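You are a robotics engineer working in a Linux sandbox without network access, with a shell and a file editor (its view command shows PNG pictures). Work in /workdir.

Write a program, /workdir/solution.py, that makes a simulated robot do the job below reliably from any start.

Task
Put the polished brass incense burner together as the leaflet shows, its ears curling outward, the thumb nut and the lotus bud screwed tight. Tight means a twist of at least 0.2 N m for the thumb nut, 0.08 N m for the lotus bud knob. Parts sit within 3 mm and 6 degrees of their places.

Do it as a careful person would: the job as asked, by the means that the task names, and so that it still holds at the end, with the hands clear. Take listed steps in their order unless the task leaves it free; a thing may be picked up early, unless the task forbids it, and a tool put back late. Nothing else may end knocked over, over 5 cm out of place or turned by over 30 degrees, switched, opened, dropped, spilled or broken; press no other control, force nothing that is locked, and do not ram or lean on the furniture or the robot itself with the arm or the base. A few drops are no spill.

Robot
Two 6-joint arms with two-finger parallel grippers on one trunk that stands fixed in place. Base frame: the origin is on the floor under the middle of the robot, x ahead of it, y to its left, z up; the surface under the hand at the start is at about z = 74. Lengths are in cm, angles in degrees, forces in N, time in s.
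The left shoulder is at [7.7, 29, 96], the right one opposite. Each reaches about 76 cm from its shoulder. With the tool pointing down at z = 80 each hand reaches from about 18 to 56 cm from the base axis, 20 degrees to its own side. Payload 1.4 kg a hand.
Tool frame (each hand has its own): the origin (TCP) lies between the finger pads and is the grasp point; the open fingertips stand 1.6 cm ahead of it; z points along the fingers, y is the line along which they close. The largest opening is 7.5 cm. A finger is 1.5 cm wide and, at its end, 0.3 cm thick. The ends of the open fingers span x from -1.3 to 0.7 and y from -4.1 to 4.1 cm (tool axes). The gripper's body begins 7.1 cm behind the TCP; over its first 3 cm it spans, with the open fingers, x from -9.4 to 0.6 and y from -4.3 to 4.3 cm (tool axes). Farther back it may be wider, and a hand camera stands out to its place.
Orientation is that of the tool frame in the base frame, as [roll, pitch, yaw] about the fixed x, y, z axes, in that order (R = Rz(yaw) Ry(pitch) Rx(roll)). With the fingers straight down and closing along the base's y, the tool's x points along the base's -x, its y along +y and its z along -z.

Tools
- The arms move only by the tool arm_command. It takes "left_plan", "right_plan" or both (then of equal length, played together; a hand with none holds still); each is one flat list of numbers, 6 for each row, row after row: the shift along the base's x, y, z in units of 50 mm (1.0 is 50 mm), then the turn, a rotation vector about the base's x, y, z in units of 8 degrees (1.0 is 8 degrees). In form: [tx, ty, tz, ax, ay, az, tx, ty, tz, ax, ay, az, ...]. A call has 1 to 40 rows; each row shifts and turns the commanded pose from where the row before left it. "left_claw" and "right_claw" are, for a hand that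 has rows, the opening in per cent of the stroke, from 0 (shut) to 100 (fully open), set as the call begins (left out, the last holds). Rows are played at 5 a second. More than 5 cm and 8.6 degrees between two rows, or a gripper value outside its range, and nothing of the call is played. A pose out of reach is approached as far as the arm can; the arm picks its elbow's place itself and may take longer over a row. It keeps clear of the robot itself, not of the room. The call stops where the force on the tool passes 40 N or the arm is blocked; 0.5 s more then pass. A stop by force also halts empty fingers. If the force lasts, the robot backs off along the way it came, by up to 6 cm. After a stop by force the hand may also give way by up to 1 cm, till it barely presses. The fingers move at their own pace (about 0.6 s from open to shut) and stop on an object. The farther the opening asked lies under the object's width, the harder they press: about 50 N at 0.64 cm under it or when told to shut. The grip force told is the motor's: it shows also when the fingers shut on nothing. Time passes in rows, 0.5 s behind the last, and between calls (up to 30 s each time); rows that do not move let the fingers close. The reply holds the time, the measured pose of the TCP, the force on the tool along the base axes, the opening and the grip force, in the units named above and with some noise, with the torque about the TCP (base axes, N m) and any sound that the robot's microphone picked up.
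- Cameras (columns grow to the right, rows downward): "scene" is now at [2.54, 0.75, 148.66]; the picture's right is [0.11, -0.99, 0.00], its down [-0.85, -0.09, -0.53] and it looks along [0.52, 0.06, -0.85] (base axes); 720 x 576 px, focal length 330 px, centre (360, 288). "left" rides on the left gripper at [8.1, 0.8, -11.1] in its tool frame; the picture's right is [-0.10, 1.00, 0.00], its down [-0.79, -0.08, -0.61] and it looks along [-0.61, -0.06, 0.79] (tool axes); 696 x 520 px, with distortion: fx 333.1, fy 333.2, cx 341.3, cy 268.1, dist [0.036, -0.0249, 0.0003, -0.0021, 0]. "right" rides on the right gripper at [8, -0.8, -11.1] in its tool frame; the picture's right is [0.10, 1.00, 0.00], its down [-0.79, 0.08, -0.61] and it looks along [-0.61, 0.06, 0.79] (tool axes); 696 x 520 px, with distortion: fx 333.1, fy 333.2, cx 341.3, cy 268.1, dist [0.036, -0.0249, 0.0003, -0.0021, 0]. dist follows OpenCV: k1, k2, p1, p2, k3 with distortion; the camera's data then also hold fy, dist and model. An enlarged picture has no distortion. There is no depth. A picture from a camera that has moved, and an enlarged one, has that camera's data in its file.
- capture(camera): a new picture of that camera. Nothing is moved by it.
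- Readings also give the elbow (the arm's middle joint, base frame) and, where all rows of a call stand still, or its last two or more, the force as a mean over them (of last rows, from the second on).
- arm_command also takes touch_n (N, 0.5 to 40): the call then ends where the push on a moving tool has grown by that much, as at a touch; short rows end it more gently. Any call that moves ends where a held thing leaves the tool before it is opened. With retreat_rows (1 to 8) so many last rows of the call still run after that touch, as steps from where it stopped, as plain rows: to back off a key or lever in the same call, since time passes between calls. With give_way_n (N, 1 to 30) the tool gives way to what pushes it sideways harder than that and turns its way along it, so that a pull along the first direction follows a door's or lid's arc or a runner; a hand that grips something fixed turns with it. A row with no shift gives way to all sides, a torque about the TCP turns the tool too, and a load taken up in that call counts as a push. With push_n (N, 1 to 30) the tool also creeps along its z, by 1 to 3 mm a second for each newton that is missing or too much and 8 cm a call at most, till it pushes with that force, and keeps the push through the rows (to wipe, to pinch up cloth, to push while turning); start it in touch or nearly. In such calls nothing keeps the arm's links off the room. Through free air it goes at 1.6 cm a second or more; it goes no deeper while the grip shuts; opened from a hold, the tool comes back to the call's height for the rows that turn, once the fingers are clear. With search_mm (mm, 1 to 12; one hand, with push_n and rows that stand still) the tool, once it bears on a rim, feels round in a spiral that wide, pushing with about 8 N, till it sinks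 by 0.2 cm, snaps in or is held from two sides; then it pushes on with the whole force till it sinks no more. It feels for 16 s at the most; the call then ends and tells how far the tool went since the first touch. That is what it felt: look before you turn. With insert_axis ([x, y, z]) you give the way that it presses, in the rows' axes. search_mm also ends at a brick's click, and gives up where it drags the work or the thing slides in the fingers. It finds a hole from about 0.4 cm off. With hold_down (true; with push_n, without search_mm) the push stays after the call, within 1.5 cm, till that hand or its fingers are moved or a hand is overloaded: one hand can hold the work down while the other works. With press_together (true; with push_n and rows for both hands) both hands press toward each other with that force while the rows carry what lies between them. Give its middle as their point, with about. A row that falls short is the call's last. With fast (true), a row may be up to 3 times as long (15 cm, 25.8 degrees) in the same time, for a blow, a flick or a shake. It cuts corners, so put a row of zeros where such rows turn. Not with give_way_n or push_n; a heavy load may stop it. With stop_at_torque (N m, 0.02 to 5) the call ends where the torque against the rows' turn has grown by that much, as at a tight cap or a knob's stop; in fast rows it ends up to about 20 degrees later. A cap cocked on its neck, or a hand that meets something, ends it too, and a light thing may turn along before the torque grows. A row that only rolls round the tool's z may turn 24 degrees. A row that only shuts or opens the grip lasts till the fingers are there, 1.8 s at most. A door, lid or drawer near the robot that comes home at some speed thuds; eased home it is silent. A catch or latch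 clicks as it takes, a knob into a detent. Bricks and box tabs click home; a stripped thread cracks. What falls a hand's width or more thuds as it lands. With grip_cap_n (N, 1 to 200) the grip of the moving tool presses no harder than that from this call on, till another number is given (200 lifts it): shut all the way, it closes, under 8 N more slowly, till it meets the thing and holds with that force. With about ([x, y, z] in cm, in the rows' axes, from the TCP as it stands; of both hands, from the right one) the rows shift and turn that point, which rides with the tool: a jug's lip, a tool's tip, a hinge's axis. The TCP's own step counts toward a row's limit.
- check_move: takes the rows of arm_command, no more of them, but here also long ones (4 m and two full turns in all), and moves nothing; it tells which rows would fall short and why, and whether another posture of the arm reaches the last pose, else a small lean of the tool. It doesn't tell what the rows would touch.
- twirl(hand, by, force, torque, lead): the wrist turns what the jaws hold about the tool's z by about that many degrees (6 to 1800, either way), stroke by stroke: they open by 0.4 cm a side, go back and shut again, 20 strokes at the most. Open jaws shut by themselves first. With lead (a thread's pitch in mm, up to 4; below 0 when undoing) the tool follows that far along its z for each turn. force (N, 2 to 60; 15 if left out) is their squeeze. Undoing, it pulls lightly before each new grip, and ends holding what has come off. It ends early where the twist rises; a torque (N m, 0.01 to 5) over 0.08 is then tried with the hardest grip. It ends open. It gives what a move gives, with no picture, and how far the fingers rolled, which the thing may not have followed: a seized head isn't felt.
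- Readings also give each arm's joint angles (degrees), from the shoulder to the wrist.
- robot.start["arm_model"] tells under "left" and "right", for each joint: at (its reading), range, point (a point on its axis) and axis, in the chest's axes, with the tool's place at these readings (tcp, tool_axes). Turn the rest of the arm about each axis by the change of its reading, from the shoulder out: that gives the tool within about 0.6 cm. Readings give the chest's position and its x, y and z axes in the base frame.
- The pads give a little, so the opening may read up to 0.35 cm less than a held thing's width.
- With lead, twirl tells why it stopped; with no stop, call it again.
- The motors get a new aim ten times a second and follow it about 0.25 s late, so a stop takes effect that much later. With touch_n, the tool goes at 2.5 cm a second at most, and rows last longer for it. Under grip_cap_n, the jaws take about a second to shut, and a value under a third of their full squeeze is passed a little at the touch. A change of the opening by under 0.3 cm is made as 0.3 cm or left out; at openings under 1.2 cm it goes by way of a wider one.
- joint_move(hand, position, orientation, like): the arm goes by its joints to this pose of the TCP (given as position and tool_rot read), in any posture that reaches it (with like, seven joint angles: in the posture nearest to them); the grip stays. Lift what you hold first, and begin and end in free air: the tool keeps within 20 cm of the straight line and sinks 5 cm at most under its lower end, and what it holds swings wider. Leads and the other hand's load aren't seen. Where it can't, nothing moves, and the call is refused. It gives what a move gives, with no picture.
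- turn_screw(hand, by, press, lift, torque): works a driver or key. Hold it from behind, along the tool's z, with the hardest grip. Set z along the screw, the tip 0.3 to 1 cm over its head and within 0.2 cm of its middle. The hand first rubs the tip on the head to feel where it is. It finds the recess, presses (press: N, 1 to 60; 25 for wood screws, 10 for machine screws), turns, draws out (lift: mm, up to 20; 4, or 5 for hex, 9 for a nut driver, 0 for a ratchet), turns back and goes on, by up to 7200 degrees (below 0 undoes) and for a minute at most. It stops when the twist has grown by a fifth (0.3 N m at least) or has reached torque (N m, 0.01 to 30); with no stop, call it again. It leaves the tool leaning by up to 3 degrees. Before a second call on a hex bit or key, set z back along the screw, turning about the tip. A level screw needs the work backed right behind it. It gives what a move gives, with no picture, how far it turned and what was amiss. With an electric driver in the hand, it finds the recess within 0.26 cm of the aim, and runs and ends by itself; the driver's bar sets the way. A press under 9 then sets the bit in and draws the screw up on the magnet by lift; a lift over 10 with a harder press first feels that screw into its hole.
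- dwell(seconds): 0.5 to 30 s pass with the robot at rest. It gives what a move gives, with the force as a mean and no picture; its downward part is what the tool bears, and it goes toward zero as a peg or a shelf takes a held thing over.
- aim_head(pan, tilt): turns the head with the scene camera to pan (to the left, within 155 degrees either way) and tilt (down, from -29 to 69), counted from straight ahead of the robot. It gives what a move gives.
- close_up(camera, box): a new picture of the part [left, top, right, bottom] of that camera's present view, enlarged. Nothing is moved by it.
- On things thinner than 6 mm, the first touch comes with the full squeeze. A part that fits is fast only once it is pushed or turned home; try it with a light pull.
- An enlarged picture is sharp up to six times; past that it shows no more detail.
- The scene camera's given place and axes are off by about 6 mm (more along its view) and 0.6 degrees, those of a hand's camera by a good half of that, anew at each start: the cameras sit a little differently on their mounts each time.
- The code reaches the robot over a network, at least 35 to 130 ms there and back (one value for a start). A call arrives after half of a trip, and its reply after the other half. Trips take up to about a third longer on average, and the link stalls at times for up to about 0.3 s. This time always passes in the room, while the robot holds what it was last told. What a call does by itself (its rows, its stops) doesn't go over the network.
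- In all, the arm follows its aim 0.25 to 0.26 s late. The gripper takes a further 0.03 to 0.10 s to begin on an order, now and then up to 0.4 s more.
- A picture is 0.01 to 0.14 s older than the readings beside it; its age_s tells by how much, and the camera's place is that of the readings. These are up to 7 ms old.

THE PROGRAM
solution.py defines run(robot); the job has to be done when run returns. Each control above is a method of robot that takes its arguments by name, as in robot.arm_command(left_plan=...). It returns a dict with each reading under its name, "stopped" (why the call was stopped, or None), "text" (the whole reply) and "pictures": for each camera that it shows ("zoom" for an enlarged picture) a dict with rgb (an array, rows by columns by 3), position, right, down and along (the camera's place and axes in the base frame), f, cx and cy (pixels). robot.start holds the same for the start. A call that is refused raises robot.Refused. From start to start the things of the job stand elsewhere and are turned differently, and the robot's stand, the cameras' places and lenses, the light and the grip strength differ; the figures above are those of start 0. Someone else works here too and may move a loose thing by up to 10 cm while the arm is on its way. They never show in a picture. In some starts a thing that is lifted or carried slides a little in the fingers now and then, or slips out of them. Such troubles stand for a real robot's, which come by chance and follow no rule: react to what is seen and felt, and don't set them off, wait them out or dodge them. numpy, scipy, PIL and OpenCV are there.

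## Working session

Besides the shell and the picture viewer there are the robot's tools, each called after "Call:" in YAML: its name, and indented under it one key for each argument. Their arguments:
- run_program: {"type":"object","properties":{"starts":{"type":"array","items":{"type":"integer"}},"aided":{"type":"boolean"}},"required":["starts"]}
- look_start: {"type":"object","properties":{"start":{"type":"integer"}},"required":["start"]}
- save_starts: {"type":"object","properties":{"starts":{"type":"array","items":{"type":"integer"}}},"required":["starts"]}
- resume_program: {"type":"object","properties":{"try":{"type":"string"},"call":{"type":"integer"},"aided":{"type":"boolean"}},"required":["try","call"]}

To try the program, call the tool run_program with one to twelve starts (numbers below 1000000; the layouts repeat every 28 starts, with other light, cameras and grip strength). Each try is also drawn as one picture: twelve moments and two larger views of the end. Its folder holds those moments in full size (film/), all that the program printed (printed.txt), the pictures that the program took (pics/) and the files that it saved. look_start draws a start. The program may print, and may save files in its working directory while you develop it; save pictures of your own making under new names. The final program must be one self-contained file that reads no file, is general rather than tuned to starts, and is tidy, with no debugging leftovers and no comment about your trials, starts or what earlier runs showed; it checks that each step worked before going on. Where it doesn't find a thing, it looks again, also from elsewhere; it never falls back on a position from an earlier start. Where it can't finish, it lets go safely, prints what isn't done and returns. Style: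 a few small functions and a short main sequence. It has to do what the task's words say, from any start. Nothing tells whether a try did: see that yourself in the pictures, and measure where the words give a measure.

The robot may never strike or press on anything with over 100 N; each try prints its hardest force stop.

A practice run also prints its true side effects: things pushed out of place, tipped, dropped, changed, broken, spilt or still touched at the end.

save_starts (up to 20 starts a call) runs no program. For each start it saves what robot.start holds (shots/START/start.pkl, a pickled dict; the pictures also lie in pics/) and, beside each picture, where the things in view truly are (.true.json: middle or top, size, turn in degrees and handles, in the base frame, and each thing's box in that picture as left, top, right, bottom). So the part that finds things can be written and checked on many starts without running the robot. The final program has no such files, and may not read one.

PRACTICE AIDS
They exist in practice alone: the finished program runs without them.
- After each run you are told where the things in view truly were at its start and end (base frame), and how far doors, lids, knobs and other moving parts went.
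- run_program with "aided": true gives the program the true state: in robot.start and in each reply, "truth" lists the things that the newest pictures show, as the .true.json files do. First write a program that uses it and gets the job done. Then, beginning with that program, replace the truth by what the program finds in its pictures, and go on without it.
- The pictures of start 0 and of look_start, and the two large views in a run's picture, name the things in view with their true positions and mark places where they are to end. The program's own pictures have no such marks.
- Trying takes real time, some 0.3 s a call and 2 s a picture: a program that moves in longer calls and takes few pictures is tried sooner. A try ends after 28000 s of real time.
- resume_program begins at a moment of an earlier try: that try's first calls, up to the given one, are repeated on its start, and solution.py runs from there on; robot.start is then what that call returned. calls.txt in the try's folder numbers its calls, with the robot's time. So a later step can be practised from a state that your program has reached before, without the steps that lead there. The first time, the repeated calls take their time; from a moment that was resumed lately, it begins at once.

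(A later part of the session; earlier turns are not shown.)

```bash
cd /workdir; ls; wc -l src/*.py; cat src/a_geo.py src/b_vis.py
```

```text
cache
old
pics
runs
shots
solution.py
src
src_v3
src_v4
start0
tools
v
   54 src/a_geo.py
  191 src/b_vis.py
  136 src/c_parts.py
   81 src/c_z_find.py
  229 src/d_arm.py
  115 src/e_plan.py
  418 src/f_job.py
   46 src/g_run.py
   58 src/x_dbg.py
 1328 total
"""Puts the brass incense burner together with two soft arms and their cameras.

Every part is known by its shape. Its pose comes from matching the shape's edges to pictures, first of the head camera
and then of the hand cameras, which also tell where the hands truly are. Lengths are in cm, poses are 4 x 4 matrices.
"""
from collections import namedtuple

import cv2
import numpy as np
from scipy.spatial import cKDTree
from scipy.spatial.transform import Rotation as Rot

X, Y, Z = np.eye(3)
DOWN = np.diag([-1.0, 1.0, -1.0])


def pose(place=(0, 0, 0), rotation=np.eye(3)):
    T = np.eye(4)
    T[:3, :3], T[:3, 3] = rotation, place
    return T


def turn(axis, degrees):
    return Rot.from_rotvec(unit(axis) * np.radians(degrees)).as_matrix()


def unit(v):
    return v / (np.linalg.norm(v, axis=-1, keepdims=True) + 1e-12)


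def apply(T, points):
    return np.asarray(points, float) @ T[:3, :3].T + T[:3, 3]


def nudged(T, step):
    """T shifted by step[:3] and turned about its own origin by the rotation vector step[3:] (radians)."""
    return pose(T[:3, 3] + step[:3], Rot.from_rotvec(step[3:]).as_matrix() @ T[:3, :3])


def difference(A, B):
    """The step that takes pose A to pose B."""
    return np.r_[B[:3, 3] - A[:3, 3], Rot.from_matrix(B[:3, :3] @ A[:3, :3].T).as_rotvec()]


def raised(T, height):
    return pose(height * Z) @ T


def backed(T, distance):
    return T @ pose(-distance * Z)


inv = np.linalg.inv
norm = np.linalg.norm


# Shapes and pictures

def lathe(profile, n=48):
    a = np.arange(n) * 2 * np.pi / n
    return np.array([np.c_[r * np.cos(a), r * np.sin(a), np.full(n, z)] for r, z in profile])


def capped(rings):
    rings = np.array(rings, float)
    return np.array([rings[0] * 0 + rings[0].mean(0), *rings, rings[-1] * 0 + rings[-1].mean(0)])


def box(x, y, z0, z1, at=0.0):
    return capped([[(at + i * x / 2, j * y / 2, z) for i, j in ((1, 1), (-1, 1), (-1, -1), (1, -1))] for z in (z0, z1)])


class Mesh:
    """A shape made of stacks of rings, with its edges and a cloud of points on its surface."""

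    def __init__(self, *stacks):
        self.stacks, faces, edges = stacks, [], []
        for P in stacks:
            Q = np.roll(P, -1, 1)
            N = unit(np.cross(Q[1:] - P[:-1], P[1:] - Q[:-1]))
            faces += [np.stack(t, 2).reshape(-1, 3, 3) for t in ((P[:-1], Q[:-1], Q[1:]), (P[:-1], Q[1:], P[1:]))]
            edges += [np.stack(e, 2).reshape(-1, 4, 3) for e in
                      ((P[1:-1], Q[1:-1], N[:-1], N[1:]), (P[:-1], P[1:], np.roll(N, 1, 1), N))]
        self.faces, self.edges = np.concatenate(faces), np.concatenate(edges)
        self.sharp = (self.edges[:, 2] * self.edges[:, 3]).sum(1) < 0.8
        points = np.linspace(self.edges[:, 0], self.edges[:, 1], 12).reshape(-1, 3)
        self.cloud = points[np.unique(np.round(points / 0.8), axis=0, return_index=True)[1]]
        self.middle, extent = (points.min(0) + points.max(0)) / 2, np.ptp(points, axis=0)
        self.size, self.breadth = extent.max(), max(extent[:2].min(), 2.5)


class Body:
    def __init__(self, mesh, T=None):
        self.mesh, self.T = mesh, T

    def cloud(self):
        return apply(self.T, self.mesh.cloud)

    def middle(self):
        return apply(self.T, self.mesh.middle)


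class View:
    """A picture without distortion and the pose T of its camera."""

    def __init__(self, picture):
        U, _, V = np.linalg.svd(np.array([picture[k] for k in ("right", "down", "along")], float).T)
        self.read = self.T = pose(picture["position"], U @ V)
        self.f, self.centre = picture["f"], np.array([picture["cx"], picture["cy"]]) - 0.5
        self.rgb = np.asarray(picture["rgb"]).astype(np.float32)
        self.size = np.array(self.rgb.shape[1::-1])
        r, g, b = cv2.split(cv2.GaussianBlur(self.rgb, (0, 0), 1.0) + 14)
        self.features = np.dstack([np.sqrt(r + g + b) / 12, 1.3 * (g - b) / (g + b), 1.3 * (r - g) / (r + g)])
        self.maps = {}

    def pixels(self, points):
        return self.centre + self.f * ((points - self.T[:3, 3]) @ self.T[:3, :2]) / self.depth(points)[..., None]

    def depth(self, points):
        return np.maximum((points - self.T[:3, 3]) @ self.T[:3, 2], 0.5)

    def at_height(self, pixel, z):
        ray = self.T[:3, :3] @ np.r_[(pixel - self.centre) / self.f, 1]
        return self.T[:3, 3] + ray * (z - self.T[2, 3]) / ray[2]

    def normals(self, points, directions):
        d = unit(self.pixels(points + 0.01 * directions) - self.pixels(points))
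        return np.c_[-d[:, 1], d[:, 0]]

    def unhidden(self, points, faces):
        """Which points lie in the picture and behind none of the triangles."""
        uv, t, z = self.pixels(points), self.pixels(faces), self.depth(faces)
        seen = ((uv > 4) & (uv < self.size - 5)).all(1)
        e1, e2 = t[:, 1] - t[:, 0], t[:, 2] - t[:, 0]
        area = e1[:, 0] * e2[:, 1] - e1[:, 1] * e2[:, 0]
        front = (area < -1e-3) & (z.min(1) > 1)
        t, z, e1, e2, area = t[front], z[front], e1[front], e2[front], area[front]
        low, high, u, v = t.min(1), t.max(1), uv[:, :1], uv[:, 1:]
        i, j = np.nonzero((u >= low[:, 0]) & (u <= high[:, 0]) & (v >= low[:, 1]) & (v <= high[:, 1]))
        d = uv[i] - t[j, 0]
        a = (d[:, 0] * e2[j, 1] - d[:, 1] * e2[j, 0]) / area[j]
        b = (e1[j, 0] * d[:, 1] - e1[j, 1] * d[:, 0]) / area[j]
        nearness = (1 - a - b) / z[j, 0] + a / z[j, 1] + b / z[j, 2]
        seen[i[(a > -1e-3) & (b > -1e-3) & (a + b < 1.001) & (nearness * (self.depth(points)[i] - 0.3) > 1)]] = False
        return seen

    def edge_maps(self, shrink):
        """Edge strength in eight directions, in the picture shrunk by that factor."""
        if shrink not in self.maps:
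            small = cv2.resize(self.features, None, fx=1 / shrink, fy=1 / shrink, interpolation=cv2.INTER_AREA)
            gy, gx = np.gradient(small, axis=(0, 1))
            s = [norm(gx * np.cos(a) + gy * np.sin(a), axis=2) for a in np.arange(8) * np.pi / 8]
            s = np.array([cv2.GaussianBlur((e / (e + 0.05)).astype(np.float32), (0, 0), 0.7) for e in s])
            self.maps[shrink] = np.pad(s - 0.7 * np.roll(s, 4, 0), ((0, 0), (64, 64), (64, 64)))
        return self.maps[shrink]


def visible(view, body, others, count=600):
    """Points along those edges of the body that the view should show, and their directions, in the body's frame."""
    a, b, n1, n2 = body.mesh.edges.transpose(1, 0, 2)
    ray = apply(inv(body.T), view.T[:3, 3]) - a
    front1, front2 = (ray * n1).sum(1) > 0, (ray * n2).sum(1) > 0
    drawn = (front1 != front2) | (body.mesh.sharp & front1)
    a, b = a[drawn], b[drawn]
    length = norm(view.pixels(apply(body.T, a)) - view.pixels(apply(body.T, b)), axis=1)
    total = np.cumsum(length)
    at = np.arange(1, total[-1], max(3.0, total[-1] / count))
    i = np.searchsorted(total, at)
    points = b[i] + (a - b)[i] * ((total[i] - at) / length[i])[:, None]
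    faces = np.concatenate([apply(o.T, o.mesh.faces) for o in {body, *others}])
    seen = view.unhidden(apply(body.T, points), faces)
    return points[seen], unit(b - a)[i][seen]


def nearest_edges(view, body, points, directions, reach):
    """For each point: its pixel, its normal, and the offset and strength of the likeliest edge within reach pixels."""
    world = apply(body.T, points)
    uv, n = view.pixels(world), view.normals(world, directions @ body.T[:3, :3].T)
    t = np.arange(-int(reach) - 3, int(reach) + 4)
    line, along = uv[:, None] + t[:, None] * n[:, None], 1.5 * n[:, None, ::-1] * [1, -1]
    f = sum(cv2.remap(view.features, np.float32(line + k * along), None, cv2.INTER_LINEAR, borderMode=cv2.BORDER_REPLICATE)
            for k in (-1, 0, 1)) / 3
    s = norm(f[:, 2:] - f[:, :-2], axis=2)
    s, t = s / (s + 0.08), t[2:-2]
    a, b, c = s[:, :-2], s[:, 1:-1], s[:, 2:]
    merit = b * ((b >= a) & (b > c)) * np.exp(-(t / reach) ** 2)
    i, k = np.arange(len(s)), merit.argmax(1)
    a, b, c = a[i, k], b[i, k], c[i, k]
    offset = t[k] + np.clip(0.5 * (c - a) / (2 * b - a - c + 1e-9), -0.5, 0.5)
    return uv, n, offset, np.where(merit[i, k] > 0, np.clip((b - 0.15) / 0.45, 0, 1), 0)


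def doubt(across, up, tilt, yaw):
    return np.r_[across, across, up, np.radians([tilt, tilt, yaw])]


def fit(views, bodies, loose, others=(), reaches=(16, 8, 4, 2.5)):
    """Moves the loose bodies and views, given as {thing: doubt}, till the bodies' edges match the pictures.
    Gives for each body the share of its visible edges that the pictures show."""
    index = {thing: slice(6 * i, 6 * i + 6) for i, thing in enumerate(loose)}
    first = [thing.T for thing in loose]
    prior = np.concatenate(list(loose.values())) ** -2.0
    for reach in reaches:
        pairs = [(view, body, *visible(view, body, [*bodies, *others])) for view in views for body in bodies]
        for _ in range(4):
            H, g = np.diag(prior), prior * np.concatenate([difference(thing.T, T) for thing, T in zip(loose, first)])
            shown = {body: [np.zeros(3)] for body in bodies}
            for view, body, points, directions in (p for p in pairs if len(p[2]) > 3):
                uv, n, offset, strength = nearest_edges(view, body, points, directions, reach)
                world = apply(body.T, points)
                G = np.c_[view.f * n, -((uv - view.centre) * n).sum(1)] @ view.T[:3, :3].T / view.depth(world)[:, None]
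                J = np.zeros((len(world), len(g)))
                for thing, sign in ((body, 1), (view, -1)):
                    if thing in index:
                        J[:, index[thing]] = sign * np.c_[G, np.cross(world - thing.T[:3, 3], G)]
                weight = strength / (reach ** 2 + (2.5 * offset) ** 2)
                H, g = H + J.T @ (J * weight[:, None]), g + J.T @ (weight * offset)
                shown[body].append(strength * (np.abs(offset) < 1.5))
            step = np.linalg.solve(H, g)
            for thing in loose:
                thing.T = nudged(thing.T, step[index[thing]])
    return [np.concatenate(shown[body]).mean() for body in bodies]


def best_shift(view, bodies, others, radius):
    """How well the bodies' edges match at best when they are shifted across the view by up to radius cm, and that shift."""
    scale = view.f / view.depth(bodies[0].middle())
    shrink = max(1, round(scale * radius / 40 + 0.5), round(scale * bodies[0].mesh.size / 130))
    edges = [(body, *visible(view, body, [*bodies, *others], 200)) for body in bodies]
    world = np.concatenate([apply(body.T, points) for body, points, _ in edges])
    if len(world) < 10:
        return 0.0, np.zeros(3)
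    n = view.normals(world, np.concatenate([directions @ body.T[:3, :3].T for body, _, directions in edges]))
    bins = np.round(np.arctan2(n[:, 1], n[:, 0]) * 8 / np.pi).astype(int) % 8
    maps, r = view.edge_maps(shrink), int(scale * radius / shrink) + 1
    corners = ((view.pixels(world) + 0.5) / shrink).astype(int) + 64 - r
    score = sum(maps[b, v:v + 2 * r + 1, u:u + 2 * r + 1] for b, (u, v) in zip(bins, corners)) / (len(bins) + 10)
    v, u = np.unravel_index(score.argmax(), score.shape)
    return float(score.max()), view.T[:3, :2] @ [u - r, v - r] * shrink / scale


def likeliest(view, body, poses, others, radius):
    """The poses, each shifted to where the body's edges match best, the likeliest first."""
    matches = [(*best_shift(view, [Body(body.mesh, T)], others, radius), T) for T in poses]
    return [pose(shift) @ T for _, shift, T in sorted(matches, key=lambda match: -match[0])]
```

```bash
cd /workdir; cat src/c_parts.py src/c_z_find.py
```

```text
# The parts. Each one's frame has its origin in the middle of its foot and z upward, as it sits in the burner.

TABLE = 74.0
PAD = 0.7  # how far ahead of the TCP the fingers hold
LIGHT = 4  # N, the push that lets a thread take


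def mouth(x, y, z, at=0.0):
    return box(x, y, z, z + 0.005, at)[1:]


def stud(r, z0, z1):
    return lathe([(0, z0), (r, z0), (r, z1 - 0.1), (r - 0.08, z1), (0, z1)], 16)


def turned(profile):
    return lathe([(0, profile[0][1]), *profile, (0, profile[-1][1])])


def spun(T, angles):
    """T turned about its own z by each of the angles."""
    return [T @ pose(rotation=turn(Z, angle)) for angle in angles]


def grasps(pads, leans):
    """Tool poses that close along the y of one of the pads' frames, leaning from its z by each of the angles."""
    return [T @ pose(rotation=turn(Y, angle) @ DOWN) @ pose(-PAD * Z) for T in pads for angle in leans]


def within(degrees, of=0):
    return range(of - degrees, of + degrees + 1, 5)


def resting(mesh, rotation, yaws):
    """Poses in which the shape, turned so, rests on z = 0 with its middle over the origin."""
    points = mesh.faces.reshape(-1, 3) @ rotation.T
    T = pose(-np.r_[(rotation @ mesh.middle)[:2], points[:, 2].min()], rotation)
    return [pose(rotation=turn(Z, yaw)) @ T for yaw in yaws]


class Part(Body):
    """weight: N. width: across the grip. symmetry: the turns about its z that leave it alike. rests: the ways it may be
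    found, as (shape, rotation, yaws). lays: the rotations it can be set down in. seat: its pose on its base, and entry:
    how far above that it meets the base. twist (N m) and press (N): what screws it tight."""

    def __init__(self, name, shape, weight, width, holds, symmetry, rests, lays, base=None, seat=None, entry=0, twist=0, press=0):
        super().__init__(shape)
        self.name, self.shape, self.weight, self.width, self.grasps = name, shape, weight, width, np.array(holds)
        self.symmetry, self.rests, self.lays = symmetry, rests, lays
        self.base, self.seat, self.entry, self.twist, self.press = base, seat, entry, twist, press


ROUND, HALF, BOTH, ANY = range(0, 360, 15), range(0, 180, 15), (0, 180), (0,)
UP, LEANING, LYING, OVER = (turn(Y, angle) for angle in (0, 8, 88, 180))
FINGER = np.array([[(x1, y1, z), (x0, y1, z), (x0, y0, z), (x1, y0, z)] for z, x0, x1, y0, y1 in (
    (-5.7, -9.0, 0.52, 0.37, 2.6), (-3.27, -4.82, 0.55, 0.2, 1.6), (-1.57, -3.12, 0.62, 0.06, 0.78),
    (-0.07, -1.91, 0.56, 0, 0.5), (1.45, -0.58, 0.54, 0, 0.27))])
HOLDER = apply(pose(rotation=turn(Y, -3)), box(2.54, 2.32, 0, 1.8))


def fingers(gap):
    finger = FINGER + gap / 2 * Y
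    return [capped(finger), capped(finger[:, ::-1] * [1, -1, 1])]


def make_plinth():
    """Held by its post."""
    shape = Mesh(box(13.95, 9.87, 0, 1.3), box(11.48, 7.61, 1.3, 2.02), box(1.18, 0.62, 2.02, 8.05), stud(0.29, 8.05, 10.04))
    return Part("plinth", shape, 14, 0.9, grasps(spun(pose(5.5 * Z), range(0, 360, 90)), within(40)), ANY, [(shape, UP, HALF)], [])


def make_stem(plinth):
    """Held by its upper flange."""
    shape = Mesh(turned([(2.69, 0), (2.69, 0.4), (1.48, 0.97), (1.32, 1.5), (1.735, 1.5), (1.735, 2.67), (1.3, 2.67), (1.56, 3.23),
                         (2.09, 3.69), (2.1, 4)]), mouth(1.27, 0.77, 4))
    rests = [(shape, UP, HALF), (shape, turn(Y, 81), ROUND), (shape, OVER, ANY)]
    return Part("stem", shape, 3.6, 4.2, grasps(spun(pose(3.75 * Z), range(0, 360, 30)), within(135)), BOTH, rests, [UP, turn(Y, 81)],
                plinth, pose(2.07 * Z), 7.97)


def make_bowl(plinth):
    """Held by its rim."""
    profile = [(2.2, 0), (3.58, 0.5), (4.59, 1.08), (5.21, 1.75), (5.73, 2.35), (5.9, 2.95), (5.86, 3.55), (5.57, 4.15), (4.96, 4.73),
               (4.64, 5.12), (4.75, 6.6), (4.37, 6.6), (4.45, 5.18), (5.2, 4.1), (5.45, 3.1), (5, 2), (3.9, 1.2), (1.33, 0.9), (1.33, 2.48)]
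    shape = Mesh(turned(profile), mouth(1.2, 0.72, 2.48), *[box(1.8, 1.17, 2.57, 4.75, x) for x in (-6.5, 6.5)],
                 *[mouth(1.08, 0.62, 4.75, x) for x in (-6.7, 6.7)])
    pads = [T for around in spun(pose(), HALF) for T in spun(around @ pose([0, 4.5, 6.3]), BOTH)]
    rests = [(shape, UP, HALF), *[(shape, turn(turn(Z, angle) @ X, 18), HALF) for angle in range(0, 360, 60)]]
    return Part("bowl", shape, 9, 0.5, grasps(pads, within(50)), BOTH, rests, [UP], plinth, pose(6.05 * Z), 4.0)


def make_nut(bowl):
    """Held by its knurled head."""
    shape = Mesh(turned([(0.78, 0), (0.78, 1.46), (1.36, 1.46), (1.345, 2.86), (0.8, 2.94)]))
    holds = grasps(spun(pose(2.5 * Z), BOTH), within(120)) + grasps(spun(pose(1.8 * Z), BOTH), within(55, 180))
    rests = [(shape, UP, ANY), (shape, LYING, ROUND), (shape, OVER, ANY)]
    return Part("thumb nut", shape, 1, 2.8, holds, ROUND, rests, [LEANING, LYING, turn(Y, 112)],
                bowl, pose(2.45 * Z), 1.45, 0.26, LIGHT)


def make_ear(name, bowl):
    """Held between its back and the underside of its curl, which are parallel; with the very fingertips if it lies flat."""
    outline = [((-0.72, 2.0), (0.69, 2.0)), ((-0.72, 3.56), (0.79, 3.42)), ((0.07, 5.71), (1.32, 4.88)),
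               ((1.72, 7.1), (2.19, 5.49)), ((2.83, 6.89), (2.77, 5.21)), ((3.1, 6.52), (3.24, 5.65))]
    stacks = [capped([[(a, 0.28, b), (c, 0.28, d), (c, -0.28, d), (a, -0.28, b)] for (c, d), (a, b) in outline]),
              box(0.82, 0.56, 0, 2.0, -0.04)]
    shape, pads, flat = Mesh(*stacks), spun(pose([2.2, 0, 6.15], turn(Y, 49)), (90, 270)), [turn(X, 90), turn(X, -90)]
    holds = grasps(pads, within(45)) + [backed(T, 0.8) for T in grasps(pads, [*within(40, -90), *within(40, 90)])]
    rests = [(Mesh(*stacks, HOLDER), turn(Y, 3), ROUND), *[(shape, rotation, ROUND) for rotation in flat]]
    return Part(name, shape, 0.5, 2.1, holds, ANY, rests, flat, bowl, pose([6.72, 0, 2.97]), 1.8)


def make_lid(bowl):
    """Held by its boss."""
    shape = Mesh(turned([(4.26, 0), (4.26, 0.7), (4.87, 0.7), (4.88, 0.96), (4.36, 1.11), (4.19, 1.7), (4.03, 2.1), (3.78, 2.4),
                         (3.22, 2.7), (2.38, 3.0), (1.62, 3.3), (1.3, 3.44), (1.27, 4.78)]), stud(0.25, 4.78, 5.67))
    return Part("lid", shape, 3.3, 2.6, grasps([pose(4.45 * Z)], within(45)), ROUND, [(shape, UP, ANY)], [UP], bowl, pose(5.9 * Z), 0.7)


def make_bud(lid):
    """Held by its belly, and pressed hard while it is tightened, or the lid would turn along."""
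    shape = Mesh(turned([(1.09, 0), (1.1, 0.25), (0.72, 0.68), (1.08, 1.25), (1.31, 1.6), (1.35, 2), (1.33, 2.4), (1.2, 2.7),
                         (0.97, 3.1), (0.58, 3.5), (0.02, 4)]))
    rests = [(shape, UP, ANY), (shape, LYING, ROUND)]
    return Part("lotus bud", shape, 1.1, 2.7, grasps(spun(pose(2.05 * Z), BOTH), within(135)), ROUND, rests, [LEANING, LYING],
                lid, pose(4.78 * Z), 0.9, 0.12, 14)


def burner():
    """The parts, in the order of the leaflet."""
    plinth = make_plinth()
    bowl = make_bowl(plinth)
    lid = make_lid(bowl)
    return [plinth, make_stem(plinth), bowl, make_nut(bowl), make_ear("first ear", bowl), make_ear("second ear", bowl), lid, make_bud(lid)]


# Finding the parts from the head

def brass(view):
    """1 where the picture shows brass over the table."""
    hue, saturation, value = cv2.split(cv2.cvtColor(cv2.GaussianBlur(view.rgb, (0, 0), 1.0), cv2.COLOR_RGB2HSV))
    table = np.zeros(hue.shape, np.float32)
    corners = np.array([(19, -60, TABLE), (74, -60, TABLE), (74, 65, TABLE), (19, 65, TABLE)])
    cv2.fillConvexPoly(table, np.int32(view.pixels(corners)), 1)
    return table * ((hue > 26) & (hue < 68) & (saturation > 0.35) & (value > 45))


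def silhouette(view, body, margin=0.0):
    mask = np.zeros(view.size[::-1], np.uint8)
    for face in np.int32(view.pixels(apply(body.T, body.mesh.faces)) + 0.5):
        cv2.fillConvexPoly(mask, face, 1)
    width = 2 * round(margin * view.f / view.depth(body.middle())) + 1
    return cv2.dilate(mask, np.ones((width, width), np.uint8)) > 0


def brass_spots(view, mask, size):
    """The pixels round which the mask looks most like a lone patch of that size."""
    width = size * view.f / view.depth(np.array([50, 0, TABLE]))
    near, around = (cv2.GaussianBlur(mask, (0, 0), k * width) for k in (0.3, 0.6))
    merit, spots = np.where(near > 0.1, 2 + near - (1.6 if size < 4 else 0.6) * around, 0).astype(np.float32), []
    while merit.max() > 0 and len(spots) < 2 + 25 / size:
        spots.append(cv2.minMaxLoc(merit)[3])
        cv2.circle(merit, spots[-1], int(max(0.6 * width, 40)), 0, -1)
    return np.array(spots).reshape(-1, 2)


def match(view, mask, mesh, T):
    """Fits the shape, starting from T and resting on the table. Gives a score, the shape and its pose."""
    body = Body(mesh, T)
    for reaches in ((8, 5), (4, 3, 2)):
        middle = body.middle()
        height = middle[2] - body.cloud()[:, 2].min() + TABLE + 0.4
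        body.T = pose(view.at_height(view.pixels(middle), height) - middle) @ body.T
        shown, = fit([view], [body], {body: doubt(1, 0.3, 4, 20)}, (), reaches)
    inside = mask[silhouette(view, body)]
    beyond = mask[silhouette(view, body, 0.8) & ~silhouette(view, body, 0.2)].sum() / (inside.sum() + 1)
    return shown - min(beyond, 1) / 2 - (inside.sum() <= 0.03 * len(inside)), mesh, body.T


def find(view, mask, rests):
    """The shape and pose, of the ways a thing may rest, that best match a brass patch. The pose is None if none does."""
    spots = [spot for spot in brass_spots(view, mask, rests[0][0].breadth) if view.at_height(spot, TABLE + 3)[0] < 68]
    matches = [(0.5, rests[0][0], None)]
    for mesh, rotation, yaws in rests:
        lying = resting(mesh, rotation, yaws)
        height = apply(lying[0], mesh.middle)[2]
        poses = [pose(view.at_height(spot, TABLE + 0.4 + height) - height * Z) @ T for spot in spots for T in lying]
        matches += [match(view, mask, mesh, T) for T in likeliest(view, Body(mesh), poses, (), 1.5 + 0.3 * mesh.size)[:4]]
        score, mesh, T = max(matches, key=lambda m: m[0])
        if score > 0.75 and rests[-1][0].size > 5:
            break
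    dbg('find', np.round(sorted([m[0] for m in matches])[::-1][:3], 2), level=2)  # dbg
    if T is not None:
        mask[silhouette(view, Body(mesh, T), 0.4)] = 0
    return mesh, T


def head_view(robot):
    """The table in two enlarged pictures of the head camera, side by side."""
    robot.aim_head(pan=0, tilt=58)
    whole = View(robot.capture(camera="scene")["pictures"]["scene"])
    (left, top), (right, _) = whole.pixels(np.array([(80, 72, TABLE), (45, -50, TABLE)])).astype(int)
    half = (right - left) // 2
    halves = [robot.close_up(camera="scene", box=[int(v) for v in (u, top, u + half, top + 0.8 * half)])["pictures"]["zoom"]
              for u in (left, left + half)]
    return View({**halves[0], "rgb": np.hstack([picture["rgb"] for picture in halves])})


def bare_spots(view):
    """Places where the view shows the bare green table."""
    hue, saturation, _ = cv2.split(cv2.cvtColor(view.rgb, cv2.COLOR_RGB2HSV))
    bare = cv2.erode(np.uint8((hue > 75) & (hue < 200) & (saturation > 0.1)), np.ones((9, 9), np.uint8))
    ring = 3 * np.array([turn(Z, angle) @ X for angle in ROUND] + [0 * X])
    return [p for p in np.mgrid[26:48:5, -50:51:5, TABLE:TABLE + 1].reshape(3, -1).T
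            if bare[tuple(np.clip(view.pixels(p + ring), 0, view.size - 1).astype(int).T[::-1])].all()]
```

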